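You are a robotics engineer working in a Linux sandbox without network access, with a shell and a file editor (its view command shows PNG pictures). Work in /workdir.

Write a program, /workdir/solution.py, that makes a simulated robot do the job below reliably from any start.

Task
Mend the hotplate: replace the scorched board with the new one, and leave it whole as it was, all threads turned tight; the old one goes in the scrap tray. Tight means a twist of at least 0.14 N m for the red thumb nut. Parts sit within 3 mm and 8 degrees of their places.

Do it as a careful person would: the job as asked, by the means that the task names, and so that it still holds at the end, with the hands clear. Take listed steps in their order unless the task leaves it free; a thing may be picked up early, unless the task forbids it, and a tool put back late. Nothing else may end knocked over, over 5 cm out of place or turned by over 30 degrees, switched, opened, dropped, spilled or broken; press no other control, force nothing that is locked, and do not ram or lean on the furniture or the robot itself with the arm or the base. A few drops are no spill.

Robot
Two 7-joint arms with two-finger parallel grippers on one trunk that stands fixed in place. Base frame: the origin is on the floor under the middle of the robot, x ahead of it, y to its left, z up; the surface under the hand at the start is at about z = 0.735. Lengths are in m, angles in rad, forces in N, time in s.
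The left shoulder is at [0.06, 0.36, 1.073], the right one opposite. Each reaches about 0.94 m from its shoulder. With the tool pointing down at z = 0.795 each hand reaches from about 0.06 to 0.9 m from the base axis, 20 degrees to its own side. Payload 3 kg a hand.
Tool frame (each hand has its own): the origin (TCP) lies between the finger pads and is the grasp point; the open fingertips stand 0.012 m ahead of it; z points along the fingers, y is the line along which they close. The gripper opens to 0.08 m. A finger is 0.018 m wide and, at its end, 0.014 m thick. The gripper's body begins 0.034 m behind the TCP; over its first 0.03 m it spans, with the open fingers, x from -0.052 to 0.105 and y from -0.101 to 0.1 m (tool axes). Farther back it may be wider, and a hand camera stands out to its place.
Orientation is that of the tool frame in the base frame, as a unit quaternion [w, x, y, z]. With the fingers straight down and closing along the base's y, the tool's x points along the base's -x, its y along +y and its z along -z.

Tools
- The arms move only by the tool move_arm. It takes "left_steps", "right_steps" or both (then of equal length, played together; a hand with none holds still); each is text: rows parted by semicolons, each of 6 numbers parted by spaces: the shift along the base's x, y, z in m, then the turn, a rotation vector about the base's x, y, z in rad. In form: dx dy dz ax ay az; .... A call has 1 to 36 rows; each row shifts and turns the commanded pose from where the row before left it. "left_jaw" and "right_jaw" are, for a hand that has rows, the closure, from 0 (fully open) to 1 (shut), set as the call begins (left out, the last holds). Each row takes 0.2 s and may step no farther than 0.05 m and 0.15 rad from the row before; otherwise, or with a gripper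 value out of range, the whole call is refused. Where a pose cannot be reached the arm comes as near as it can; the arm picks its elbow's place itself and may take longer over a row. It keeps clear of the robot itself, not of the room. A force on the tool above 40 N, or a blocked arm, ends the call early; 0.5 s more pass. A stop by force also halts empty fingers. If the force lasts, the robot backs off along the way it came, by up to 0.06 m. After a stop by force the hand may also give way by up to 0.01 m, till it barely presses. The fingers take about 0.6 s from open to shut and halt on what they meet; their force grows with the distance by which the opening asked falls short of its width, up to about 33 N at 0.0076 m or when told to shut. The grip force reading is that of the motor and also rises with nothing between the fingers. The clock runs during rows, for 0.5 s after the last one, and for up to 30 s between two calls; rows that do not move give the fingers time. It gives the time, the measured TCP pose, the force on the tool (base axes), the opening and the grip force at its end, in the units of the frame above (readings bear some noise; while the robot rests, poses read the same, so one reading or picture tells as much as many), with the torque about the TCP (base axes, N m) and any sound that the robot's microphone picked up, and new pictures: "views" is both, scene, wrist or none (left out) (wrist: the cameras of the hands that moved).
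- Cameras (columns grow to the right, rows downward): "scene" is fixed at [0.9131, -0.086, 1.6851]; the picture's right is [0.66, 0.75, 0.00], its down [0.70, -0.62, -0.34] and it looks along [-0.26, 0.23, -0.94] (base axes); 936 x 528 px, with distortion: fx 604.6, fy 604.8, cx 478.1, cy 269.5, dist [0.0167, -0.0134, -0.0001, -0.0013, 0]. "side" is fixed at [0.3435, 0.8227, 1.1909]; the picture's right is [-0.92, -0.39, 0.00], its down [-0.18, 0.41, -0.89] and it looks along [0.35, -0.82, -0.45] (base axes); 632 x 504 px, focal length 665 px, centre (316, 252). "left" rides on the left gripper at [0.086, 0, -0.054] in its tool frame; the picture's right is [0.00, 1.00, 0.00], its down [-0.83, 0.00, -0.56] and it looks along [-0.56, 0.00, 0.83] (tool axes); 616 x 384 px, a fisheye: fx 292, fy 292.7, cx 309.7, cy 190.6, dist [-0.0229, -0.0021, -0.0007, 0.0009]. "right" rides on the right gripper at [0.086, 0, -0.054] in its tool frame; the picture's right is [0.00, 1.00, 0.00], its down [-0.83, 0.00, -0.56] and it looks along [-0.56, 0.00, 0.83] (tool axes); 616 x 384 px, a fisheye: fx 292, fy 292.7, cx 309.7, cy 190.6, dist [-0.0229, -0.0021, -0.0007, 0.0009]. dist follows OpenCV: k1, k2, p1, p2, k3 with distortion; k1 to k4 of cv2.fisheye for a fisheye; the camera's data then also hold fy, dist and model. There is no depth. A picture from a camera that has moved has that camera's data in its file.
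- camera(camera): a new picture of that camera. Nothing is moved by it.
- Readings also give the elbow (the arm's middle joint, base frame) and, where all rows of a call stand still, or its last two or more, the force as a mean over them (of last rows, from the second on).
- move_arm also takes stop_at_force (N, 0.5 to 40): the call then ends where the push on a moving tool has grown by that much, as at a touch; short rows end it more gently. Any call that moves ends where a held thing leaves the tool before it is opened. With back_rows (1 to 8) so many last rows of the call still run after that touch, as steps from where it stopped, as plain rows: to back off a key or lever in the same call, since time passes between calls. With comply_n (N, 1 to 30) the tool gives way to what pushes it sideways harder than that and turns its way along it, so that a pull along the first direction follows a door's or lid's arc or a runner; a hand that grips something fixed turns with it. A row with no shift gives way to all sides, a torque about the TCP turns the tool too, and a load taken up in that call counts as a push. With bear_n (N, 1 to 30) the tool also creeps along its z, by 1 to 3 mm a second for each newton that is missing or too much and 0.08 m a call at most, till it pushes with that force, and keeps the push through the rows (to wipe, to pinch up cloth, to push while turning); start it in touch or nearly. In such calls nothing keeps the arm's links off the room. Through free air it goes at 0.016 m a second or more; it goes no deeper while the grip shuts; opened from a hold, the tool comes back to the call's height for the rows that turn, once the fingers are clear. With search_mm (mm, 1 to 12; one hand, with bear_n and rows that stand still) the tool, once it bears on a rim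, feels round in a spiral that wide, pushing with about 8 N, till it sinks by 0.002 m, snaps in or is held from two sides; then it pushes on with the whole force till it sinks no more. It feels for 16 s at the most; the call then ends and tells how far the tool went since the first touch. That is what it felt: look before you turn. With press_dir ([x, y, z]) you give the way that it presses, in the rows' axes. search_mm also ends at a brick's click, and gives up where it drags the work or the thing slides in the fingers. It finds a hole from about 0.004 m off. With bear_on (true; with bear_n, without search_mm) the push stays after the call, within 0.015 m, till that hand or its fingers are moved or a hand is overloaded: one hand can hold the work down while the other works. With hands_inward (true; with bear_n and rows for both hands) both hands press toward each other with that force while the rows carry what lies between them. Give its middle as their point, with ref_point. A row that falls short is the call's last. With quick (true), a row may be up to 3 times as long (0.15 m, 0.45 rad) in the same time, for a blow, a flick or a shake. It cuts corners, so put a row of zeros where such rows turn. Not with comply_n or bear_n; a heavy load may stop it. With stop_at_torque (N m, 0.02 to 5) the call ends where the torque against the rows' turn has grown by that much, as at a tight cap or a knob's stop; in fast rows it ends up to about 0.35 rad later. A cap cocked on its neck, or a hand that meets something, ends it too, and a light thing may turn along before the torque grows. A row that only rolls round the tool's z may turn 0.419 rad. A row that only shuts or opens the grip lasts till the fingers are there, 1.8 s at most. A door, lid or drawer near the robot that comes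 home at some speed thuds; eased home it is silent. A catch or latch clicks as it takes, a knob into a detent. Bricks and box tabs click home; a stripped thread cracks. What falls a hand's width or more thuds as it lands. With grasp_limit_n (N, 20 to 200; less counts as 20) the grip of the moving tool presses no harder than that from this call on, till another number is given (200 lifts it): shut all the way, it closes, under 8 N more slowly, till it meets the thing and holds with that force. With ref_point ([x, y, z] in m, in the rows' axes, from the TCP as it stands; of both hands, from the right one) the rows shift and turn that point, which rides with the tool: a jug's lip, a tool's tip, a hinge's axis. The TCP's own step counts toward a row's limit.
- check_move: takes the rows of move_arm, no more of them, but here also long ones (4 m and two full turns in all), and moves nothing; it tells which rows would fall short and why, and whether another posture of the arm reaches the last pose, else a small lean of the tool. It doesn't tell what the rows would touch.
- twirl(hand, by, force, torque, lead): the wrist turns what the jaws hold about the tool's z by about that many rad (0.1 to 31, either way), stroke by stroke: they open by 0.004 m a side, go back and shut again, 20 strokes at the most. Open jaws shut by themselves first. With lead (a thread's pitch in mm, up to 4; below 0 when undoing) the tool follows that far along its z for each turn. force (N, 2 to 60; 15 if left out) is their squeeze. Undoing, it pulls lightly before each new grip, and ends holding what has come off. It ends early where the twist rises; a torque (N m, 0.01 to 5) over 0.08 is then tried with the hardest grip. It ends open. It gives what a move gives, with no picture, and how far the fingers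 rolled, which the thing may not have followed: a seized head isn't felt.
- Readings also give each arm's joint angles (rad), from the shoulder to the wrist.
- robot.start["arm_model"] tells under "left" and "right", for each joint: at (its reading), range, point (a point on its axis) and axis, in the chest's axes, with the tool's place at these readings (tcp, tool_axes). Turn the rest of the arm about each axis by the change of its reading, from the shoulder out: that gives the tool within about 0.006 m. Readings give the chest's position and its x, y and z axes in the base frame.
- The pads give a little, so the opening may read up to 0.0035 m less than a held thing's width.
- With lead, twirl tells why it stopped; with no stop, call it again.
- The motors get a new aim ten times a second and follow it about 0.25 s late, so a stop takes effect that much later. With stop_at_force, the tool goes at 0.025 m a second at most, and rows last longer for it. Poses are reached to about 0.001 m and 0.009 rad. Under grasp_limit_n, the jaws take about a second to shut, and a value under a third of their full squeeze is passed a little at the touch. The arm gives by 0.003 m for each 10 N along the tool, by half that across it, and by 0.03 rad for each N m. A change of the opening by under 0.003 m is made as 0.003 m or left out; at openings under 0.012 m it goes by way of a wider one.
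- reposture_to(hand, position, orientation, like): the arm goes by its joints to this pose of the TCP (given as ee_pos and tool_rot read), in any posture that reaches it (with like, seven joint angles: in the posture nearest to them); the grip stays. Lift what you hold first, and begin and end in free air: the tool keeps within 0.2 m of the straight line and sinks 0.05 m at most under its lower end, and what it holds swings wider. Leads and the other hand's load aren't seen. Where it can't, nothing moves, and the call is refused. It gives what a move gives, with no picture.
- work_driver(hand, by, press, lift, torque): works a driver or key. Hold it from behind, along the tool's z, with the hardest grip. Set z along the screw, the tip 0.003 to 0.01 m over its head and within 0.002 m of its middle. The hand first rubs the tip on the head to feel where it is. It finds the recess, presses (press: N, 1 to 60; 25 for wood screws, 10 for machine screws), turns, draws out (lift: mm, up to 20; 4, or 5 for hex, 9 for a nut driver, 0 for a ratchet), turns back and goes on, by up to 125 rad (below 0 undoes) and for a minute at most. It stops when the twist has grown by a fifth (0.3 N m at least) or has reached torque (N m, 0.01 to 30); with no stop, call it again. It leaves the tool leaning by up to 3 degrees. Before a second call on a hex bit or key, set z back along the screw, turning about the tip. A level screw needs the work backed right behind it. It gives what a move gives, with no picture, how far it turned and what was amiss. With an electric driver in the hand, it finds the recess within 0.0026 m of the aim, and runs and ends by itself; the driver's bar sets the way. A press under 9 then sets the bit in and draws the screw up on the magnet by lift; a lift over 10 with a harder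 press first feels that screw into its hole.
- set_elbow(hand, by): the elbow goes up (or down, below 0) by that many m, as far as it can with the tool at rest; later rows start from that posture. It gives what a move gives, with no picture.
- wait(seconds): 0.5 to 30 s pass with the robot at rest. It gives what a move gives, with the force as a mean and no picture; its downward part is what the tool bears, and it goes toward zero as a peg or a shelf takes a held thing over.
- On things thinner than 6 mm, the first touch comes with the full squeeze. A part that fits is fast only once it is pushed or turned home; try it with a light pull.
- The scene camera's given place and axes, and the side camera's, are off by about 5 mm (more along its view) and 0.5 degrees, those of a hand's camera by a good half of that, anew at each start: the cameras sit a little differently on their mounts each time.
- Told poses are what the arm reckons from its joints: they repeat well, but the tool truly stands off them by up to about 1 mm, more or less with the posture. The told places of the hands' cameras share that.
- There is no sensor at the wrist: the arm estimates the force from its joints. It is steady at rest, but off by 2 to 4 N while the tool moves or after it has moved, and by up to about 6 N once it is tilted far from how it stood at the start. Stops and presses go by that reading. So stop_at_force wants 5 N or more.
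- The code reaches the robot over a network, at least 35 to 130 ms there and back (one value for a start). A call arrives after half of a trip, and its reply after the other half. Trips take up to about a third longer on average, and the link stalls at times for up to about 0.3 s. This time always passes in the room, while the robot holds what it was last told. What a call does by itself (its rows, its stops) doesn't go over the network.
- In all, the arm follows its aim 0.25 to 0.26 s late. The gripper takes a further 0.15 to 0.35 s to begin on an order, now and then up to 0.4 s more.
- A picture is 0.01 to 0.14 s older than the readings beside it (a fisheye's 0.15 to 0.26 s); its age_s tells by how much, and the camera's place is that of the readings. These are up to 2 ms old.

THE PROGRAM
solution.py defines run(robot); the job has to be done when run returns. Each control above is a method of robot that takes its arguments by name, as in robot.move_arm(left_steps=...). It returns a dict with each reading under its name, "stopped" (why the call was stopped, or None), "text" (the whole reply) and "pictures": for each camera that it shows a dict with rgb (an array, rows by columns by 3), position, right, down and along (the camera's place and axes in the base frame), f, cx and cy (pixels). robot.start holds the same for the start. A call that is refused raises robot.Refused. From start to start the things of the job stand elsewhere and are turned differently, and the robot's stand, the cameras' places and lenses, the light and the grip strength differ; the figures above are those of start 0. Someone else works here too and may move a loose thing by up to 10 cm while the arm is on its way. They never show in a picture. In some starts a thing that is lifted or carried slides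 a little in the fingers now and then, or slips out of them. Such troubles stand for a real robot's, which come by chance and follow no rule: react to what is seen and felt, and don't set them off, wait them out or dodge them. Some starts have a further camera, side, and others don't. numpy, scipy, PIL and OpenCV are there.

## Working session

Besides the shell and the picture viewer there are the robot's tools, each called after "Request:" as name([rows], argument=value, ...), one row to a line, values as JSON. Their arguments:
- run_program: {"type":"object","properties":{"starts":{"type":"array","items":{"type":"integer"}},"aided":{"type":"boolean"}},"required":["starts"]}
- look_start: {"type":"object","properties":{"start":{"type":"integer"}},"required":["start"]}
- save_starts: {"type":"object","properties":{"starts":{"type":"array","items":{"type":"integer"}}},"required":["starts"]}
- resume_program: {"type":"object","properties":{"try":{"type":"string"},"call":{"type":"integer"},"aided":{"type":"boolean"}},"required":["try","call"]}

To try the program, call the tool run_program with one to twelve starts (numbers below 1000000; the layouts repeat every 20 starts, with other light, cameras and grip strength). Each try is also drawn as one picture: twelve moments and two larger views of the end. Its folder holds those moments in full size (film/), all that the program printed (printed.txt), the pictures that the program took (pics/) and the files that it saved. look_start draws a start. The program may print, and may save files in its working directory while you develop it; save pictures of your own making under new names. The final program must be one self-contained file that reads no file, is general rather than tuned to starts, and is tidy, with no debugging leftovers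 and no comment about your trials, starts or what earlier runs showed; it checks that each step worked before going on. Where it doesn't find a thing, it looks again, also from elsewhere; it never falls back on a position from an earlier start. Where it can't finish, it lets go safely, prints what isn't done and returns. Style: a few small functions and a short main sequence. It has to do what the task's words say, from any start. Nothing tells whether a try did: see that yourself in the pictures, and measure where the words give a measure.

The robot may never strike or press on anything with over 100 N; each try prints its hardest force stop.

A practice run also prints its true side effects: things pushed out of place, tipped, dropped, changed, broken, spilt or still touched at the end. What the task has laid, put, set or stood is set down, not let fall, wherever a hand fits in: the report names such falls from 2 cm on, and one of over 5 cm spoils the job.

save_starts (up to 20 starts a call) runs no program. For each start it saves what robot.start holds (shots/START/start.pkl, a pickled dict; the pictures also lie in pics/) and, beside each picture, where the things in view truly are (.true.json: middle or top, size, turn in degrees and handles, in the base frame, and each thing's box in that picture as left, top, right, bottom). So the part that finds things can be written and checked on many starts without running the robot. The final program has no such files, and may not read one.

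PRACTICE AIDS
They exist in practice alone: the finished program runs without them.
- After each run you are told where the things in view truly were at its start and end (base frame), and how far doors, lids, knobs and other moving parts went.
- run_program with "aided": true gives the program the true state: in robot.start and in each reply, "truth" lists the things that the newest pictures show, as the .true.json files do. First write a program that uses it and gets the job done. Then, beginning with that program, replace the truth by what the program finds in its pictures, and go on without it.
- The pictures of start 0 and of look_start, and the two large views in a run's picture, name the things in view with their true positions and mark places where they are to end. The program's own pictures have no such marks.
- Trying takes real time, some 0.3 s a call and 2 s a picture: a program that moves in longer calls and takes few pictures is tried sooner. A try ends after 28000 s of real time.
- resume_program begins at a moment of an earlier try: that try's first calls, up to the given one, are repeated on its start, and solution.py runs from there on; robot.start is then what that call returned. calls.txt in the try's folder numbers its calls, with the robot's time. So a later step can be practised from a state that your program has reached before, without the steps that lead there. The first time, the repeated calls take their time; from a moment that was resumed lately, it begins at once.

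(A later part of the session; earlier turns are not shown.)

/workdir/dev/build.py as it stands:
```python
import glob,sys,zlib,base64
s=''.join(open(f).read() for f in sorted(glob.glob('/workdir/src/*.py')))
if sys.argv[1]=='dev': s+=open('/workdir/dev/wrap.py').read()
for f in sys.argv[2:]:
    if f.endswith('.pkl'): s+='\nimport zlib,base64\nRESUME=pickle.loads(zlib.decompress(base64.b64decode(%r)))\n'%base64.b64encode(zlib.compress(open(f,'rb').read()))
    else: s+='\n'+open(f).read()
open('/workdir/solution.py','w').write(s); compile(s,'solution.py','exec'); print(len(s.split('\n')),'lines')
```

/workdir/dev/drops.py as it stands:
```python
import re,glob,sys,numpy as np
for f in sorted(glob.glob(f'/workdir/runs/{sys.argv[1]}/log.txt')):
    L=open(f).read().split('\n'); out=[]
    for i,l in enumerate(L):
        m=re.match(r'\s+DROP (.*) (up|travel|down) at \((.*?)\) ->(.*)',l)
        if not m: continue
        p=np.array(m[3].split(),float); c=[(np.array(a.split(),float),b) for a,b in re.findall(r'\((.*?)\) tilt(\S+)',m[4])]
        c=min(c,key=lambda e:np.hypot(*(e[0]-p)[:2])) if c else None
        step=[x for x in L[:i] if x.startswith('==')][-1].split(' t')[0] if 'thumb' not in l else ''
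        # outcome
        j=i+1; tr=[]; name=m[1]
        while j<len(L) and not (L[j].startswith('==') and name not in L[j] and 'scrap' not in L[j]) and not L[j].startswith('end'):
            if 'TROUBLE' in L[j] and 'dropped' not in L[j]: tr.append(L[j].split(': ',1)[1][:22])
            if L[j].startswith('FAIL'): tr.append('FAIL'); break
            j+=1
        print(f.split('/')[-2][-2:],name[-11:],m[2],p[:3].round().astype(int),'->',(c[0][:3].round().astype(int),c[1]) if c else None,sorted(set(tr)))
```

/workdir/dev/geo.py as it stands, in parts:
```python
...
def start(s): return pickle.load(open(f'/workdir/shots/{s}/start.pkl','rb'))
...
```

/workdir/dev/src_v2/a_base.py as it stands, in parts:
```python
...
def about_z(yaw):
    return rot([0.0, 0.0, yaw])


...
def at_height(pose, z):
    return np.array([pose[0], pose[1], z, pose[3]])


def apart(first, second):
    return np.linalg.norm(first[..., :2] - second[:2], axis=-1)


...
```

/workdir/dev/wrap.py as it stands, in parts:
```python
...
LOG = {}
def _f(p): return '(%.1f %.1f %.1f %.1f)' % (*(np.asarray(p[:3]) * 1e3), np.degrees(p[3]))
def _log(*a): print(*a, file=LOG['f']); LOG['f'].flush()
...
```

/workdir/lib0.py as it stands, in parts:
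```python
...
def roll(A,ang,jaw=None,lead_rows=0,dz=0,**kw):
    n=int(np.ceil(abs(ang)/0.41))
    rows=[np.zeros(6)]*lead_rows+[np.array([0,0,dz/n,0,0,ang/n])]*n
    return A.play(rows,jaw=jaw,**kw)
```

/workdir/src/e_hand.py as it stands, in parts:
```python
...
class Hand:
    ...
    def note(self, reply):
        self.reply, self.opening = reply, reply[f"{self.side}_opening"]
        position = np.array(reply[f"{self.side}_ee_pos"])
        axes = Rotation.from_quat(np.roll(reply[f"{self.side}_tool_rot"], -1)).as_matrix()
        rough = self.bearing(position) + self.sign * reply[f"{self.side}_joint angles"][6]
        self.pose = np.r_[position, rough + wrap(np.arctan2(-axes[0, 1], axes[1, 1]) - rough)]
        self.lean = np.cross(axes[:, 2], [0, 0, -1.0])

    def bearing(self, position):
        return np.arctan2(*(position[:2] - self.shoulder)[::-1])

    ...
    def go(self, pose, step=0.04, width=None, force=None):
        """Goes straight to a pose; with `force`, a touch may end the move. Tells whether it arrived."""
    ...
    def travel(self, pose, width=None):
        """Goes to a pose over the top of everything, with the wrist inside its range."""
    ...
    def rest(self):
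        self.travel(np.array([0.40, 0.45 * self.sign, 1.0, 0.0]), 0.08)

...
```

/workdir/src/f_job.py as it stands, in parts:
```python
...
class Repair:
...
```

```bash
cd /workdir; ls runs/019_start61/film | head -20; tail -12 runs/019_start61/calls.txt; for s in 60 65 69 70 76 71; do echo == $s; grep -B3 -m1 "did not arrive" runs/019_start$s/log.txt | cut -c1-140; done; grep -B4 -m1 REFUSED runs/019_start7[16]/log.txt | cut -c1-200
```

```text
00_0s.png
01_24s.png
02_55s.png
03_77s.png
04_100s.png
05_128s.png
06_234s.png
07_359s.png
08_564s.png
09_678s.png
10_964s.png
11_1161s.png
459 1147.0 s move_arm
460 1148.3 s wait
461 1148.4 s camera
462 1152.0 s move_arm
463 1152.8 s move_arm
464 1153.6 s move_arm
465 1154.4 s move_arm
466 1155.2 s move_arm
467 1156.0 s move_arm
468 1156.8 s move_arm
469 1160.6 s move_arm
470 1161.4 s move_arm
== 60
    v447,450 heating coil r0.008 s0.41 (762.5 341.9 747.7 20.3) d(0.5 -1.2 -0.4 1.1) err(0.5 -1.2 12.7 -84.7) tilt12
    v453,456,459 heating coil r0.12 s0.42 (809.1 471.3 728.3 51.4) d(44.3 79.1 -6.7 127.4) err(47.1 128.2 -6.7 -53.6) tilt12
    v462,465 heating coil r0.008 s0.28 (808.9 472.3 729.7 48.8) d(-0.2 1.0 -5.3 -2.6) err(46.8 129.2 -5.3 -56.2) tilt12
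  !! TROUBLE in let_go: the left hand did not arrive (None)
== 65
    v538,541 board r0.008 s0.31 (628.0 -73.5 756.4 -88.7) d(1.6 -3.7 1.7 7.3) err(0.9 0.3 17.4 4.3) tilt12
    v544,547,550 board r0.12 s0.22 (732.8 2.1 735.2 -158.7) d(117.5 82.9 0.2 -68.4) err(105.7 75.9 -3.8 -65.7) tilt12
    v553,556 board r0.008 s0.15 (737.9 7.0 733.2 -171.5) d(5.1 4.9 -1.8 -12.8) err(110.9 80.8 -5.8 -78.5) tilt12
  !! TROUBLE in let_go: the left hand did not arrive (None)
== 69
    v625,628,631 air duct r0.12 s0.62 (613.9 487.7 745.3 -75.4) d(9.6 -37.3 10.3 9.1) err(-6.1 -1.3 10.3 -3.4) tilt90
    v634,637 air duct r0.008 s0.54 (614.0 487.5 745.5 -70.9) d(0.1 -0.2 0.2 4.5) err(-6.0 -1.5 10.5 1.1) tilt90
== scrap t1432 call 637 real 2523
  !! TROUBLE in scrap: the left hand did not arrive (None)
== 70
   lower -> -0.0
    v543,546 air duct r0.008 s0.51 (502.6 387.9 732.2 -75.8) d(0.4 3.0 -2.8 6.3) err(-1.4 3.9 -2.8 6.2) tilt180
== scrap t1305 call 546 real 2356
  !! TROUBLE in scrap: the left hand did not arrive (None)
== 76
    v177,180 red thumb nut r0.008 s0.36 (696.4 181.0 779.8 55.8) d(-0.6 0.3 1.1 0.0) err(1.4 1.0 7.8 0.0) tilt42
    v183,186,189 red thumb nut r0.12 s0.39 (769.9 303.0 736.1 55.8) d(80.0 111.4 1.1 0.0) err(-49.1 131.0 -41.9 0.0)
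    v192,195 red thumb nut r0.008 s0.25 (778.0 306.0 727.0 55.8) d(8.1 3.0 -8.0 0.0) err(-41.0 134.0 -51.0 0.0)
  !! TROUBLE in let_go: the left hand did not arrive (None)
== 71
    v887,890 heating coil r0.008 s0.33 (519.9 399.6 814.2 -114.2) d(-1.5 7.8 0.6 -11.2) err(-7.9 -2.9 86.2 -25.2) tilt27
    v893,896,899 heating coil r0.12 s0.40 (526.8 400.4 761.3 5.0) d(5.4 8.7 26.3 108.1) err(-1.0 -2.1 33.3 -86.0) tilt27
    v902,905 heating coil r0.008 s0.31 (526.8 399.7 765.8 6.4) d(-0.0 -0.7 4.5 1.4) err(-1.0 -2.8 37.8 -84.6) tilt27
  !! TROUBLE in park: the left hand did not arrive (None)
runs/019_start71/log.txt-   spot heating coil (519.0 466.7 735.0 -77.2)
runs/019_start71/log.txt-  !! TROUBLE in park: the left hand did not arrive (None)
runs/019_start71/log.txt-== park heating coil t2124 call 910 real 3873
runs/019_start71/log.txt-   spot heating coil (519.0 466.7 735.0 -77.2)
runs/019_start71/log.txt:   REFUSED move_arm row 1 steps farther than a row can; nothing moved
--
runs/019_start76/log.txt-  !! TROUBLE in park: the left hand did not arrive (None)
runs/019_start76/log.txt-FAIL the left hand did not arrive (None)
runs/019_start76/log.txt-== park thumb nut 2 t646 call 366 real 1136
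runs/019_start76/log.txt-   spot thumb nut 2 (841.7 368.1 735.0 -278.1)
runs/019_start76/log.txt:   REFUSED move_arm row 1 steps farther than a row can; nothing moved
```

View /workdir/runs/019_start61/film.png

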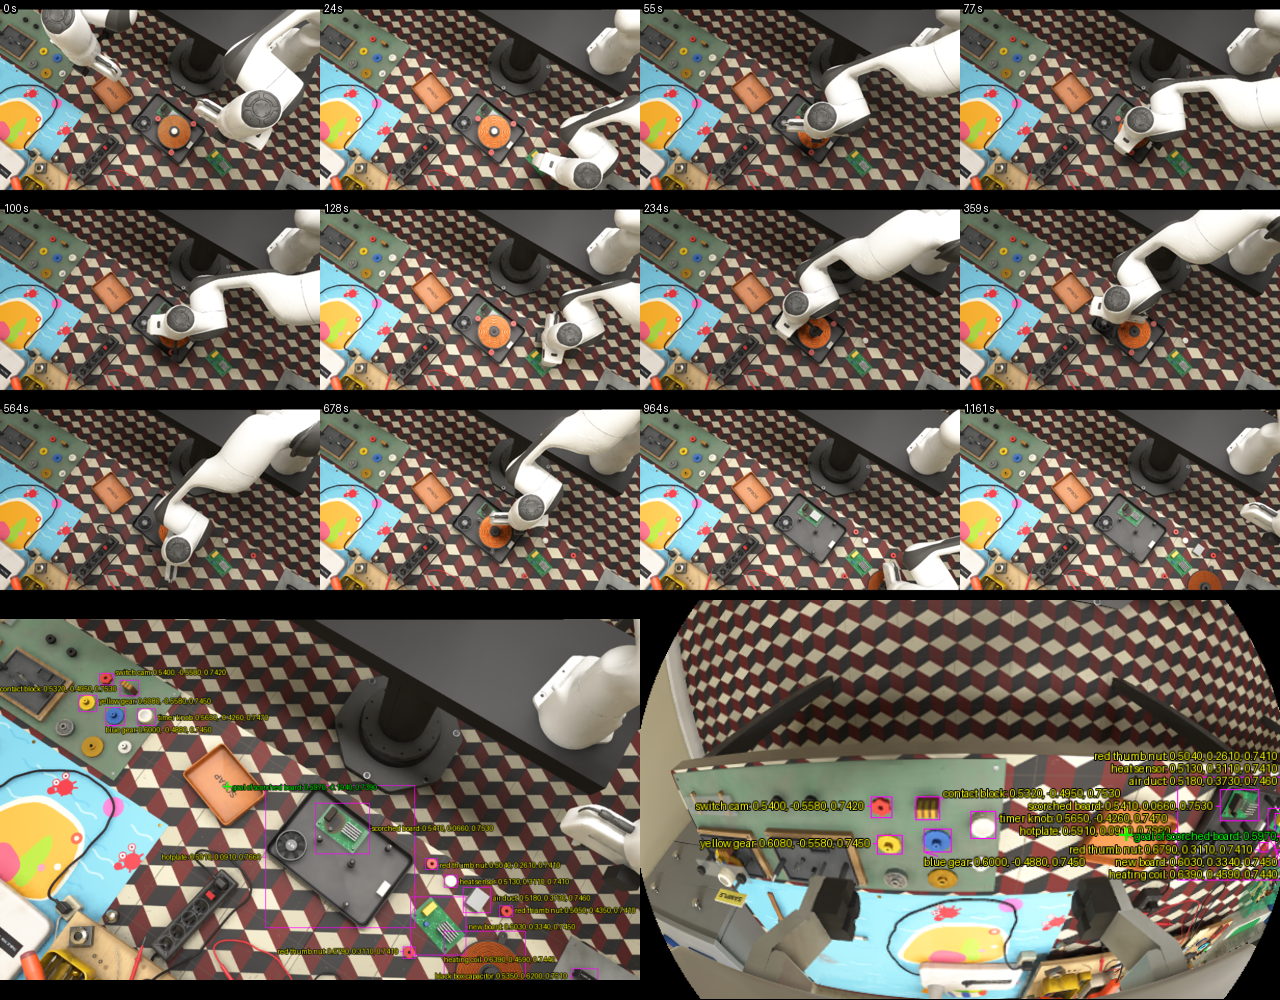

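```bash
cd /workdir; cat > dev/x_t.py <<'E'
def _run(robot):
    job = Repair(robot); h = job.left; LOG['job'] = job
    def st(tag): print(tag, _f(h.pose), np.round(h.lean, 3), h.reply['left_joint angles'], h.reply['left_elbow'])
    st('start'); print([ (j['range']) for j in robot.start.get('arm_model', {}).get('left', {}).get('joints', [])] if isinstance(robot.start.get('arm_model', {}).get('left', {}), dict) else robot.start['arm_model']['left'])
    p = np.array([0.597, -0.194, 0.863, 0]); p[3] = h.bearing(p) + 0.95
    try: h.travel(p, 0.08)
    except Trouble as e: print(e)
    st('after'); print(h.reply['text'][:900])
    s = p - h.pose
    print(robot.check_move(left_steps=' '.join(map(str, np.r_[s[:3], 0, 0, s[3]])))['text'][:700])
    h.note(robot.set_elbow(hand='left', by=0.2)); st('elbow'); print(h.reply['text'][:200])
    h.aim = h.pose
    try: h.travel(p, 0.08)
    except Trouble as e: print(e)
    st('again')
E
python3 dev/build.py dev dev/x_t.py; python3 -c "
import pickle
s=pickle.load(open('/workdir/shots/0/start.pkl','rb')); print(s['arm_model']['left'])"
```

```text
844 lines
{'at': [0.03508, 0.00611, -0.00017, 2.12372, -0.0007, 1.01212, 0.03491], 'range': [[-2.86234, 2.86234], [-1.72788, 1.72788], [-2.86234, 2.86234], [0.10472, 3.03687], [-2.86234, 2.86234], [-0.57596, 3.12414], [-3.64774, 2.07694]], 'point': [[0.06, 0.36, 0.0], [0.06, 0.36, 0.0], [0.0619, 0.3599, 0.316], [0.1444, 0.3571, 0.3155], [0.5134, 0.3442, 0.1818], [0.5134, 0.3442, 0.1818], [0.6014, 0.3412, 0.0747]], 'axis': [[0.0, 0.0, -1.0], [0.0351, 0.9994, 0.0], [-0.0061, 0.0002, -1.0], [0.0348, 0.9994, 0.0], [-0.8472, 0.0295, 0.5304], [0.0352, 0.9994, 0.0005], [0.0003, -0.0005, 1.0]], 'slides': [False, False, False, False, False, False, False], 'tcp': [0.6013, 0.3412, -0.0253], 'tool_axes':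 [[-1.0, 0.0003, 0.0003], [0.0003, 1.0, 0.0005], [-0.0003, 0.0005, -1.0]]}
```

Request:
resume_program(try="019_start61", call=461, aided=true)

```text
start 61: the program ran to its end; ended at 1154 s after 4 calls; force stops 0; side effects: none; picture: runs/020_start61/film.png
truly, at the start (base frame, m): hotplate middle [0.597, 0.086, 0.766], turned -96.0 degrees; new board middle [0.603, 0.334, 0.745], turned -106.0 degrees; air duct middle [0.544, 0.081, 0.756], turned -96.0 degrees; heating coil middle [0.599, 0.105, 0.78], turned -96.0 degrees; heat sensor middle [0.6, 0.116, 0.796], turned -96.0 degrees; red thumb nut middle [0.592, 0.034, 0.784], turned -96.0 degrees; red thumb nut middle [0.675, 0.15, 0.784], turned -96.0 degrees; red thumb nut middle [0.533, 0.164, 0.784], turned -96.0 degrees; scorched board middle [0.546, 0.061, 0.753], turned -96.0 degrees; scrap top [0.597, -0.194, 0.739], turned -107.0 degrees; scrap tray middle [0.597, -0.194, 0.746], turned -107.0 degrees; soldering gun plug middle [0.768, -0.075, 0.773], turned -99.0 degrees; power strip switch middle [0.799, -0.08, 0.765], turned to 12.0 degrees (shut -12.0, open 12.0); timer knob middle [0.565, -0.426, 0.747], turned -90.0 degrees; white gear middle [0.645, -0.425, 0.745], turned -90.0 degrees; soldering gun cord middle [0.829, -0.071, 0.758]
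truly, at the end (base frame, m): hotplate middle [0.591, 0.091, 0.766], turned -95.0 degrees; new board middle [0.603, 0.334, 0.745], turned -106.0 degrees; air duct middle [0.518, 0.373, 0.746], turned -5.0 degrees; heating coil middle [0.639, 0.459, 0.744], turned -50.0 degrees; heat sensor middle [0.513, 0.311, 0.741], turned -67.0 degrees; red thumb nut middle [0.505, 0.435, 0.741], turned -29.0 degrees; red thumb nut middle [0.679, 0.311, 0.741], turned -121.0 degrees; red thumb nut middle [0.504, 0.261, 0.741], turned 33.0 degrees; scorched board middle [0.541, 0.066, 0.753], turned -95.0 degrees; scrap top [0.597, -0.194, 0.739], turned -107.0 degrees; scrap tray middle [0.597, -0.194, 0.746], turned -107.0 degrees; soldering gun plug middle [0.768, -0.075, 0.773], turned -99.0 degrees; power strip switch middle [0.799, -0.08, 0.765], turned to 12.0 degrees (shut -12.0, open 12.0); soldering gun cord middle [0.829, -0.071, 0.758]; contact block middle [0.532, -0.495, 0.753], turned -90.0 degrees; power strip middle [0.847, -0.087, 0.748], turned -99.0 degrees
truly, parts that move: power strip switch turns from -12 (shut) to 12 (open) degrees: 12 at the start, 12 to 12 on the way, 12 at the end
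start (517.9 372.8 842.2 -123.8) [-0.003 -0.006 -0.   ] [1.663, -1.002, -1.773, 2.421, -1.299, 1.035, -1.353] [0.1659, 0.6261, 1.229]
[]
the left hand did not arrive (None)
after (579.8 -69.2 857.9 -20.6) [ 0.004 -0.003  0.   ] [2.859, -1.55, -1.606, 1.611, -1.546, 1.534, 0.967] [0.3862, 0.3691, 1.0771]
time: 1151.8
left_ee_pos: [0.5798, -0.0692, 0.8579]
left_tool_rot: [-0.001, 0.179, 0.984, -0.002]
left_wrist_force: [-0.5, -0.9, 1.7]
left_moment: [0.06, -0.16, 0.12]
left_opening: 0.08
left_grip_force: 0.0
left_joint angles: [2.859, -1.55, -1.606, 1.611, -1.546, 1.534, 0.967]
left_elbow: [0.3862, 0.3691, 1.0771]
left hand out of reach, approached as far as the arm can: row 12 (row 12: joint 1 at its end (1 is at the shoulder); short by 0.012 m and 0.052 rad)
right_ee_pos: [0.3996, -0.4497, 1.0002]
right_tool_rot: [0.0, 0.0, 1.0, 0.0]
right_wrist_force: [-1.2, 0.0, 1.0]
right_moment: [0.04, 0.01, -0.11]
right_opening: 0.08
right_grip_force: 0.0
right_joint angles: [-0.066, -0.529, -0.201, 2.779, -0.131, 0.885, -0.159]
right_elbow: [-0.03, -0.371, 1.3868]
left joints allow a turn about the tool's z of: [4.538, -1.047]
chest position: [0.0001, 0.0002, 1.0727]
chest axes: [[1.0, 0.0, 0.0], 
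left hand would fall short: row 1 (row 1: joint 1 at its end (1 is at the shoulder); short by 0.126 m and 0.506 rad; another posture of the arm reaches the last pose)
elbow (580.0 -68.9 858.2 -20.7) [ 0.002 -0.002  0.   ] [2.857, -1.548, -1.606, 1.611, -1.548, 1.534, 0.965] [0.3862, 0.3691, 1.0771]
time: 1152.8
left_ee_pos: [0.58, -0.0689, 0.8582]
left_tool_rot: [-0.001, 0.18, 0.984, -0.001]
left_wrist_force: [-0.5, -0.8, 1.7]
left_moment: [0.03, -0.14, 0.13]
left_opening: 0.08
left_grip_force: 
the left hand did not arrive (None)
again (580.0 -68.9 858.2 -20.7) [ 0.002 -0.002  0.   ] [2.857, -1.548, -1.606, 1.611, -1.548, 1.534, 0.965] [0.3862, 0.3691, 1.0771]
```

```bash
cd /workdir; cat > dev/x_t.py <<'E'
def _run(robot):
    job = Repair(robot); h = job.left; LOG['job'] = job; job.right.rest()
    def st(tag): _log(tag, _f(h.pose), 'r%.2f' % apart(h.pose, h.shoulder), 'rel%.1f' % (h.pose[3] - h.bearing(h.pose)), np.round(h.reply['left_joint angles'], 1), h.reply['left_elbow'][2], 't', h.reply['time'])
    def look(p, turns=(0.95, 0.95 - np.pi), z=0.85):
        for t in turns:
            try: h.travel(np.r_[p, z, h.bearing(np.array(p)) + t], 0.08)
            except Trouble as e: _log(e)
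            st('  look')
    def at(p, yaw):
        try: h.travel(np.r_[p, 0.84, yaw])
        except Trouble as e: _log(e)
        st('  at  ')
    def fix():
        h.go(at_height(h.aim, 0.98)); b = h.bearing(h.aim)
        q = np.roll(Rotation.from_matrix(about_z(b) @ np.diag([-1., 1, -1])).as_quat(), 1)
        r = robot.reposture_to(hand='left', position=list(h.aim[:3]), orientation=list(q), like=[-b, 0.3, 0, 1.9, 0, 1.0, 0])
        h.note(r); h.aim = h.pose; st('FIX   ')
    base = (0.6, 0.116)
    for k, s in enumerate([(0.513, 0.311), (0.505, 0.435), (0.68, 0.31), (0.504, 0.261), (0.64, 0.46), (0.518, 0.373), (0.47, 0.33), (0.8, 0.5)]):
        look(base); look(base); at(base, -1.6); at(s, np.arctan2(base[1] - s[1], base[0] - s[0])); look(s)
        if k in (1, 5): look(s, (1.4, -0.7, -2.8), 1.0)
        if k in (3, 7): fix()
    look((0.597, -0.194)); fix(); look((0.597, -0.194))
E
python3 dev/build.py dev dev/x_t.py
```

```text
852 lines
```

Request:
run_program(starts=[61], aided=true)

```text
start 61: the program ran to its end; ended at 179 s after 81 calls; force stops 0; side effects: none; picture: runs/021_start61/film.png
truly, at the start (base frame, m): hotplate middle [0.597, 0.086, 0.766], turned -96.0 degrees; new board middle [0.603, 0.334, 0.745], turned -106.0 degrees; air duct middle [0.544, 0.081, 0.756], turned -96.0 degrees; heating coil middle [0.599, 0.105, 0.78], turned -96.0 degrees; heat sensor middle [0.6, 0.116, 0.796], turned -96.0 degrees; red thumb nut middle [0.592, 0.034, 0.784], turned -96.0 degrees; red thumb nut middle [0.675, 0.15, 0.784], turned -96.0 degrees; red thumb nut middle [0.533, 0.164, 0.784], turned -96.0 degrees; scorched board middle [0.546, 0.061, 0.753], turned -96.0 degrees; scrap top [0.597, -0.194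, 0.739], turned -107.0 degrees; scrap tray middle [0.597, -0.194, 0.746], turned -107.0 degrees; soldering gun plug middle [0.768, -0.075, 0.773], turned -99.0 degrees; power strip switch middle [0.799, -0.08, 0.765], turned to 12.0 degrees (shut -12.0, open 12.0); timer knob middle [0.565, -0.426, 0.747], turned -90.0 degrees; white gear middle [0.645, -0.425, 0.745], turned -90.0 degrees; soldering gun cord middle [0.829, -0.071, 0.758]
truly, at the end (base frame, m): hotplate middle [0.597, 0.086, 0.766], turned -96.0 degrees; new board middle [0.603, 0.334, 0.745], turned -106.0 degrees; air duct middle [0.544, 0.081, 0.756], turned -96.0 degrees; heating coil middle [0.599, 0.105, 0.78], turned -96.0 degrees; heat sensor middle [0.6, 0.116, 0.796], turned -96.0 degrees; red thumb nut middle [0.592, 0.034, 0.784], turned -96.0 degrees; red thumb nut middle [0.675, 0.15, 0.784], turned -96.0 degrees; red thumb nut middle [0.533, 0.164, 0.784], turned -96.0 degrees; scorched board middle [0.546, 0.061, 0.753], turned -96.0 degrees; scrap top [0.597, -0.194, 0.739], turned -107.0 degrees; scrap tray middle [0.597, -0.194, 0.746], turned -107.0 degrees; soldering gun plug middle [0.768, -0.075, 0.773], turned -99.0 degrees; power strip switch middle [0.799, -0.08, 0.765], turned to 12.0 degrees (shut -12.0, open 12.0); timer knob middle [0.565, -0.426, 0.747], turned -90.0 degrees; white gear middle [0.645, -0.425, 0.745], turned -90.0 degrees; soldering gun cord middle [0.829, -0.071, 0.758]
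truly, parts that move: power strip switch turns from -12 (shut) to 12 (open) degrees: 12 at the start, 12 to 12 on the way, 12 at the end; cooker power key slides from 0 (shut) to 2 (open) mm: -0 at the start, -0 to -0 on the way, -0 at the end
```

```bash
cd /workdir; sed 's/  */ /g' runs/021_start61/log.txt | cut -c1-110
```

```text
 look (599.8 115.9 849.4 30.1) r0.59 rel1.0 [ 0.3 0.5 0.1 2.1 -0.1 0.6 1. ] 1.32 t 4.2
 look (599.4 115.6 849.7 -150.3) r0.59 rel-2.2 [-0.2 0.6 0.7 2. -0.5 0.7 -1.8] 1.3031 t 6.4
 look (600.3 116.2 849.8 30.6) r0.59 rel1.0 [ 0.3 0.5 0.1 2.1 -0.1 0.6 1. ] 1.3202 t 8.7
 look (599.6 115.9 850.1 -150.3) r0.59 rel-2.2 [-0.2 0.6 0.7 2. -0.6 0.7 -1.8] 1.3018 t 10.9
 at (599.7 115.5 840.0 -91.1) r0.59 rel-1.2 [-0.1 0.5 0.5 2. -0.4 0.6 -0.9] 1.3069 t 12.1
 at (512.3 311.2 839.4 -65.9) r0.45 rel-1.0 [-0.3 0.2 0.4 2.5 -0.2 0.4 -0.9] 1.366 t 14.2
 look (512.7 311.3 850.5 48.6) r0.46 rel1.0 [-0. 0.2 0.1 2.6 -0.1 0.4 1. ] 1.3718 t 15.9
 look (512.7 311.0 850.1 -132.2) r0.46 rel-2.2 [-0.5 0.2 0.6 2.5 -0.2 0.4 -2. ] 1.3689 t 18.1
 look (600.1 116.0 850.5 30.0) r0.59 rel0.9 [ 0.3 0.5 0.1 2.1 -0.1 0.6 1. ] 1.3209 t 21.0
 look (600.1 115.5 850.8 -150.6) r0.59 rel-2.2 [-0.2 0.6 0.7 2. -0.6 0.7 -1.8] 1.3021 t 23.2
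 look (600.3 116.4 850.4 30.2) r0.59 rel0.9 [ 0.3 0.5 0.1 2.1 -0.1 0.6 1. ] 1.3201 t 26.2
 look (600.0 115.5 850.5 -150.3) r0.59 rel-2.2 [-0.2 0.6 0.7 2. -0.5 0.7 -1.8] 1.302 t 28.4
 at (599.9 115.8 840.5 -91.1) r0.59 rel-1.2 [-0. 0.5 0.5 2. -0.4 0.6 -0.9] 1.3072 t 29.6
 at (504.9 433.4 840.0 -73.4) r0.45 rel-1.4 [-0.6 0.2 0.4 2.6 -0.2 0.4 -1.3] 1.368 t 32.8
 look (505.7 433.9 850.8 63.9) r0.45 rel1.0 [-0.2 0.2 0. 2.6 -0. 0.4 1. ] 1.3731 t 34.8
 look (505.6 433.5 850.5 -116.0) r0.45 rel-2.2 [-0.6 0.2 0.5 2.6 -0.2 0.4 -2.1] 1.3721 t 37.1
 look (504.9 433.9 1000.8 90.1) r0.45 rel1.4 [-0.7 -0.2 0.5 2.5 0.2 0.9 1.3] 1.3969 t 39.5
 look (505.1 434.5 1001.1 -30.5) r0.45 rel-0.7 [-0.5 -0.2 0.3 2.5 0.1 0.9 -0.8] 1.398 t 42.1
 look (504.9 434.4 1000.9 -151.3) r0.45 rel-2.8 [-0.2 -0.2 0.1 2.5 0. 0.8 -2.8] 1.3989 t 43.9
 look (599.7 114.7 850.4 30.3) r0.59 rel1.0 [ 0.2 0.5 0.2 2.1 -0.1 0.6 1. ] 1.3188 t 46.7
 look (600.4 115.3 850.7 -150.3) r0.59 rel-2.2 [-0.3 0.6 0.7 2. -0.6 0.7 -1.8] 1.297 t 49.0
 look (599.6 115.1 850.8 30.5) r0.59 rel1.0 [ 0.2 0.5 0.2 2.1 -0.1 0.6 1.1] 1.3201 t 51.2
 look (599.3 115.5 850.3 -150.6) r0.59 rel-2.2 [-0.3 0.6 0.7 2. -0.6 0.7 -1.8] 1.297 t 53.4
 at (600.2 115.8 841.4 -91.1) r0.59 rel-1.2 [-0.1 0.6 0.5 2. -0.5 0.7 -0.9] 1.305 t 54.6
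 at (679.5 307.5 840.6 -112.4) r0.62 rel-1.9 [-0.4 0.6 0.5 1.9 -0.5 0.7 -1.6] 1.287 t 57.2
 look (679.6 309.4 850.3 49.6) r0.62 rel0.9 [ 0. 0.5 0. 1.9 -0. 0.7 1. ] 1.305 t 60.2
 look (679.5 308.9 850.2 -130.6) r0.62 rel-2.2 [-0.5 0.6 0.6 1.9 -0.5 0.8 -1.9] 1.2883 t 62.4
 look (599.8 115.4 851.0 30.3) r0.59 rel1.0 [ 0.2 0.5 0.2 2.1 -0.1 0.6 1. ] 1.3199 t 64.5
 look (599.0 115.1 850.0 -150.6) r0.59 rel-2.2 [-0.3 0.6 0.7 2. -0.6 0.7 -1.8] 1.2971 t 66.7
 look (600.0 115.7 850.2 30.6) r0.59 rel1.0 [ 0.3 0.5 0.2 2.1 -0.1 0.6 1. ] 1.3199 t 68.9
 look (599.5 115.6 849.9 -150.0) r0.59 rel-2.2 [-0.3 0.6 0.7 2. -0.6 0.7 -1.8] 1.2969 t 71.2
 at (599.1 115.1 840.5 -91.5) r0.59 rel-1.2 [-0.1 0.6 0.5 2. -0.5 0.7 -0.9] 1.3039 t 72.5
 at (504.0 260.0 840.4 -56.6) r0.46 rel-0.8 [-0.3 0.2 0.5 2.5 -0.3 0.4 -0.6] 1.3659 t 74.8
 look (503.3 260.4 850.8 41.8) r0.45 rel1.0 [-0. 0.2 0.2 2.6 -0.1 0.4 1. ] 1.372 t 77.2
 look (503.7 260.3 850.5 -138.5) r0.45 rel-2.2 [-0.5 0.2 0.7 2.5 -0.3 0.4 -2. ] 1.369 t 79.4
FIX (504.0 260.8 980.4 -12.7) r0.45 rel-0.0 [ 0.2 -0.1 0. 2.5 -0. 0.8 -0. ] 1.398 t 84.9
 look (599.7 116.3 849.8 30.3) r0.59 rel1.0 [ 0.4 0.5 0. 2.1 -0. 0.6 1. ] 1.3201 t 86.7
 look (599.9 116.2 849.6 -150.1) r0.59 rel-2.2 [-0.2 0.6 0.6 2. -0.5 0.7 -1.9] 1.307 t 89.0
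 look (600.1 117.3 849.9 30.7) r0.59 rel1.0 [ 0.4 0.5 0. 2.1 -0. 0.6 1. ] 1.3211 t 91.2
 look (600.1 116.3 850.0 -150.0) r0.59 rel-2.2 [-0.2 0.5 0.6 2. -0.5 0.7 -1.9] 1.3081 t 93.4
 at (599.8 117.0 839.6 -91.0) r0.59 rel-1.2 [ 0. 0.5 0.4 2.1 -0.3 0.6 -1. ] 1.31 t 94.6
 at (639.4 459.8 839.9 -96.6) r0.59 rel-1.9 [-0.5 0.5 0.3 2.1 -0.3 0.6 -1.7] 1.3149 t 97.0
 look (639.7 460.7 849.8 64.8) r0.59 rel1.0 [ 0. 0.5 -0.2 2.1 0.2 0.6 0.9] 1.3211 t 99.2
 look (639.3 459.8 849.6 -116.0) r0.59 rel-2.2 [-0.5 0.5 0.4 2.1 -0.3 0.6 -2. ] 1.3181 t 101.4
 look (600.1 117.3 849.4 30.7) r0.59 rel1.0 [ 0.4 0.5 0. 2.1 -0. 0.6 1. ] 1.32 t 103.8
 look (599.7 116.3 849.0 -150.2) r0.59 rel-2.2 [-0.2 0.6 0.6 2. -0.5 0.7 -1.9] 1.305 t 106.0
 look (599.8 116.9 849.2 30.9) r0.59 rel1.0 [ 0.4 0.5 0. 2.1 -0. 0.6 1. ] 1.321 t 108.2
 look (600.1 116.4 849.2 -150.1) r0.59 rel-2.2 [-0.2 0.6 0.6 2. -0.5 0.7 -1.9] 1.306 t 110.5
 at (600.4 117.0 840.0 -91.3) r0.59 rel-1.2 [ 0. 0.5 0.4 2. -0.3 0.6 -1. ] 1.31 t 111.7
 at (517.5 373.1 840.0 -72.2) r0.46 rel-1.3 [-0.4 0.2 0.3 2.5 -0.1 0.4 -1.2] 1.3661 t 113.7
 look (517.6 373.1 849.1 56.6) r0.46 rel1.0 [-0. 0.2 -0. 2.5 0. 0.4 1. ] 1.3708 t 115.5
 look (517.6 373.0 849.2 -124.2) r0.46 rel-2.2 [-0.5 0.2 0.4 2.5 -0.2 0.4 -2.1] 1.3691 t 117.7
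 look (518.5 373.6 1000.0 82.5) r0.46 rel1.4 [-0.5 -0.2 0.5 2.5 0.1 0.8 1.3] 1.3969 t 120.1
 look (518.4 373.1 1000.4 -38.8) r0.46 rel-0.7 [-0.3 -0.2 0.2 2.5 0.1 0.9 -0.7] 1.398 t 122.0
 look (518.5 373.1 999.6 -159.1) r0.46 rel-2.8 [-0.1 -0.2 0. 2.5 0. 0.8 -2.8] 1.3979 t 123.8
 look (600.4 115.8 849.7 30.3) r0.59 rel1.0 [ 0.4 0.5 0.1 2.1 -0.1 0.6 1. ] 1.3199 t 126.5
 look (600.0 116.3 850.2 -150.3) r0.59 rel-2.2 [-0.2 0.6 0.6 2. -0.5 0.7 -1.9] 1.305 t 128.7
 look (600.3 116.3 850.0 30.6) r0.59 rel1.0 [ 0.4 0.5 0. 2.1 -0. 0.6 1. ] 1.3202 t 130.9
 look (599.5 115.4 849.8 -150.1) r0.59 rel-2.2 [-0.2 0.6 0.6 2. -0.5 0.7 -1.9] 1.305 t 133.2
 at (600.3 116.1 840.4 -91.1) r0.59 rel-1.2 [-0. 0.5 0.4 2. -0.4 0.6 -0.9] 1.309 t 134.4
 at (469.4 329.8 840.2 -58.6) r0.41 rel-0.9 [-0.3 0.1 0.3 2.7 -0.1 0.3 -0.9] 1.3791 t 136.6
 look (470.0 330.4 849.3 51.0) r0.41 rel1.0 [-0.1 0.1 0.2 2.7 -0. 0.4 1. ] 1.3831 t 138.2
 look (469.5 330.5 849.8 -129.9) r0.41 rel-2.2 [-0.3 0.1 0.4 2.7 -0.1 0.4 -2.2] 1.3829 t 140.4
 look (600.5 115.9 849.8 30.5) r0.59 rel1.0 [ 0.7 0.5 -0.3 2.1 0.2 0.6 0.8] 1.317 t 142.5
 look (600.4 116.7 850.0 -149.9) r0.59 rel-2.2 [ 0.2 0.5 0.3 2.1 -0.2 0.6 -2.1] 1.3181 t 145.1
 look (600.2 116.4 849.9 30.6) r0.59 rel1.0 [ 0.7 0.5 -0.3 2.1 0.2 0.6 0.8] 1.3171 t 147.3
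 look (599.9 115.5 849.4 -150.3) r0.59 rel-2.2 [ 0.2 0.5 0.3 2.1 -0.2 0.6 -2.1] 1.3179 t 149.5
 at (600.0 115.8 840.4 -91.3) r0.59 rel-1.2 [ 0.3 0.5 0.1 2.1 -0.1 0.6 -1.1] 1.316 t 150.7
 at (799.8 499.6 839.7 -117.6) r0.75 rel-2.2 [-0.2 0.9 0.1 1.2 -0.1 1. -2.2] 1.1959 t 153.6
 look (800.6 500.2 850.0 65.5) r0.75 rel1.0 [ 0.1 1. -0.5 1.2 0.4 1. 0.8] 1.1889 t 155.9
 look (800.4 499.3 849.2 -115.3) r0.75 rel-2.2 [-0.2 0.9 0.1 1.3 -0.1 1. -2.2] 1.2019 t 158.1
FIX (800.1 500.2 980.0 10.6) r0.75 rel-0.0 [-0.2 0.8 -0. 1.2 0. 1.2 -0. ] 1.247 t 163.2
 look (597.5 -192.6 851.0 8.9) r0.77 rel1.0 [ 0.7 1. 0.1 1.1 -0.1 1. 1. ] 1.178 t 167.7
 look (596.4 -193.6 851.4 -172.1) r0.77 rel-2.2 [ 0.5 1.1 0.6 1.1 -0.6 1.1 -2. ] 1.161 t 169.8
FIX (597.2 -193.7 980.3 -45.6) r0.77 rel0.0 [ 0.8 0.8 0. 1. -0. 1.3 0. ] 1.2202 t 174.8
 look (596.7 -194.1 849.8 8.1) r0.77 rel0.9 [ 0.9 1. -0.1 1.1 0.1 1. 0.9] 1.1769 t 176.3
 look (597.5 -193.9 850.0 -172.0) r0.77 rel-2.2 [ 0.6 1. 0.4 1.1 -0.4 1.1 -2. ] 1.1681 t 178.5
end 178.5 real 142.8978888988495
```

```bash
cd /workdir
f(){ grep -vE "^\s+spot|hotplate r0.008 s0.[67]|twirl|held \(" runs/019_start$1/log.txt | awk -v pat="$2" -v n=$3 '$0~pat && !p{p=1} p&&c++<n'  | sed -E 's/ F\[[^]]*\]//; s/ d\([^)]*\)//; s/  +/ /g' | cut -c1-125; echo; }; f 64 "DROP heat sensor" 26;  f 67 "DROP heating coil" 14; f 71 "DROP heat sensor" 24
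```

```text
 DROP heat sensor travel at (-131.2 -108.5 100.4 36.1) -> (-392.3 -488.1 -735.0 44.0) tilt0
 !! TROUBLE in lower: dropped
 v68,71,74 heat sensor r0.12 s0.61 (511.6 280.0 777.4 -52.1) err(428.6 -337.0 777.4 0.0)
 v77,80 heat sensor r0.008 s0.49 (510.8 280.1 779.1 -52.1) err(427.8 -336.9 779.1 0.0)
== park heat sensor t98 call 80 real 201
 v83,86 heat sensor r0.008 s0.49 (511.1 280.2 779.1 -52.1) err(428.1 -336.8 779.1 0.0)
 #88 move_ p[511.6 280.1 791.8] op0.0364 
 #93 move_ p[461.4 380.5 819.1] op0.0211 F@5
 #94 move_ p[460.8 380.7 817.8] op0.0211 F@2
 #95 move_ p[460.7 381. 815.8] op0.0211 F@3
 #96 move_ p[460.7 380. 812.4] op0.0211 F@3
 #97 move_ p[460.4 380.7 811.4] op0.0211 F@2
 lower -> 61.9
 v102,105 heat sensor r0.008 s0.14 (462.7 370.2 739.0 -48.4) err(379.7 -246.8 739.0 0.0)
 v108,111,114 heat sensor r0.12 s0.54 (420.3 434.6 736.1 -48.4) err(337.3 -182.4 736.1 0.0)
 v117,120 heat sensor r0.008 s0.36 (423.6 430.4 723.0 -48.4) err(340.6 -186.6 723.0 0.0)
 v123,126,129 heat sensor r0.12 s0.56 (483.2 489.9 724.9 -48.4) err(400.2 -127.1 724.9 0.0)
 v132,135 heat sensor r0.008 s0.36 (483.8 489.8 723.4 -48.4) err(400.8 -127.2 723.4 0.0)
 v138,141,144 heat sensor r0.24 s0.68 (568.4 215.8 745.8 -48.4) err(485.4 -401.2 745.8 0.0)
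 v147,150 heat sensor r0.008 s0.58 (567.6 216.9 747.9 -48.4) err(484.6 -400.1 747.9 0.0)
 !! TROUBLE in park: the heat sensor still lies in the hotplate
== park heat sensor t184 call 150 real 373
 v153,156 heat sensor r0.008 s0.57 (567.8 216.8 748.2 -48.4) err(484.8 -400.2 748.2 0.0)
 #158 move_ p[568. 216.1 773.6] op0.0357 F@17
 #159 move_ p[567.7 216.1 773.4] op0.0355 F@3
 !! TROUBLE in park: something is in the way at the heat sensor

 DROP heating coil up at (-0.2 -0.1 69.9 0.4) -> (0.3 -0.6 36.0 -0.2) tilt0
 !! TROUBLE in park: dropped
 v656,659,662 heating coil r0.12 s0.64 (637.5 272.5 772.0 -200.7) err(0.3 0.1 1.0 60.3)
 v665,668 heating coil r0.008 s0.53 (637.3 272.0 771.2 -200.6) err(0.1 -0.3 0.2 60.4)
== park heating coil t1362 call 668 real 2357
 v671,674 heating coil r0.008 s0.53 (637.3 272.1 771.8 -200.6) err(0.1 -0.2 0.8 60.4)
 #676 move_ p[636.8 272. 792.4] op0.0479 
 #681 move_ p[597.8 382.5 782.4] op0.0337 F@12
 #682 move_ p[597.8 381.8 782.3] op0.0337 F@2
 lower -> 26.9
 v688,691 heating coil r0.008 s0.30 (599.5 380.8 743.1 -137.8) err(1.7 -2.6 13.1 54.2) tilt16
 v694,697,700 heating coil r0.12 s0.49 (596.9 383.7 755.9 20.4) err(-0.9 0.3 25.9 32.4) tilt16
 v703,706 heating coil r0.008 s0.36 (597.4 384.2 754.9 19.5) err(-0.3 0.8 24.9 31.5) tilt16
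 v709,712,715 heating coil r0.12 s0.38 (513.2 343.7 744.1 -152.5) err(-84.5 -39.7 14.1 39.5) tilt16

 DROP heat sensor travel at (-89.4 -31.8 99.7 10.7) -> (-115.8 -40.1 0.0 11.4) tilt0
 !! TROUBLE in lower: dropped
 v68,71,74 heat sensor r0.12 s0.70 (511.3 191.6 777.5 -80.7) err(-33.7 -74.4 42.5 0.0)
 v77,80 heat sensor r0.008 s0.46 (510.8 191.2 778.0 -80.7) err(-34.2 -74.8 43.0 0.0)
== park heat sensor t103 call 80 real 199
 v83,86 heat sensor r0.008 s0.47 (510.8 191.3 778.0 -80.7) err(-34.2 -74.7 43.0 0.0)
 #88 move_ p[510.3 191.3 791.4] op0.0365 
 #93 move_ p[528.6 311.1 815. ] op0.0213 F@6
 #94 move_ p[529.1 310.8 814.3] op0.0209 F@2
 !! TROUBLE in lower: the heat sensor slipped out of the fingers
 v98,101,104 heat sensor r0.12 s0.71 (519.7 313.7 794.5 -72.0) err(-25.3 47.7 59.5 0.0) tilt1
 v107,110 heat sensor r0.008 s0.47 (519.5 314.9 795.1 -72.0) err(-25.5 48.9 60.1 0.0) tilt1
== park heat sensor t143 call 110 real 278
 v113,116 heat sensor r0.008 s0.48 (519.3 314.8 795.0 -72.0) err(-25.7 48.8 60.0 0.0) tilt1
 #118 move_ p[519.4 314.6 808.7] op0.0361 
 v124,127,130 heat sensor r0.12 s0.70 (519.3 313.8 794.7 -72.0) err(-24.7 47.8 59.7 0.0) tilt1
 v133,136 heat sensor r0.008 s0.48 (519.0 314.7 794.8 -72.0) err(-25.0 48.7 59.8 0.0) tilt1
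 !! TROUBLE in take_hold: the fingers missed the heat sensor
== park heat sensor t177 call 136 real 333
 v139,142 heat sensor r0.008 s0.49 (518.7 314.6 795.4 -72.0) err(-25.3 48.6 60.4 0.0) tilt1
 #144 move_ p[519.2 314.3 808.1] op0.0361 
 v150,153,156 heat sensor r0.12 s0.70 (518.9 313.4 794.9 -72.0) err(-25.1 47.4 59.9 0.0) tilt1
 v159,162 heat sensor r0.008 s0.46 (519.4 314.4 794.8 -72.0) err(-24.6 48.4 59.8 0.0) tilt1
 !! TROUBLE in take_hold: the fingers missed the heat sensor
```

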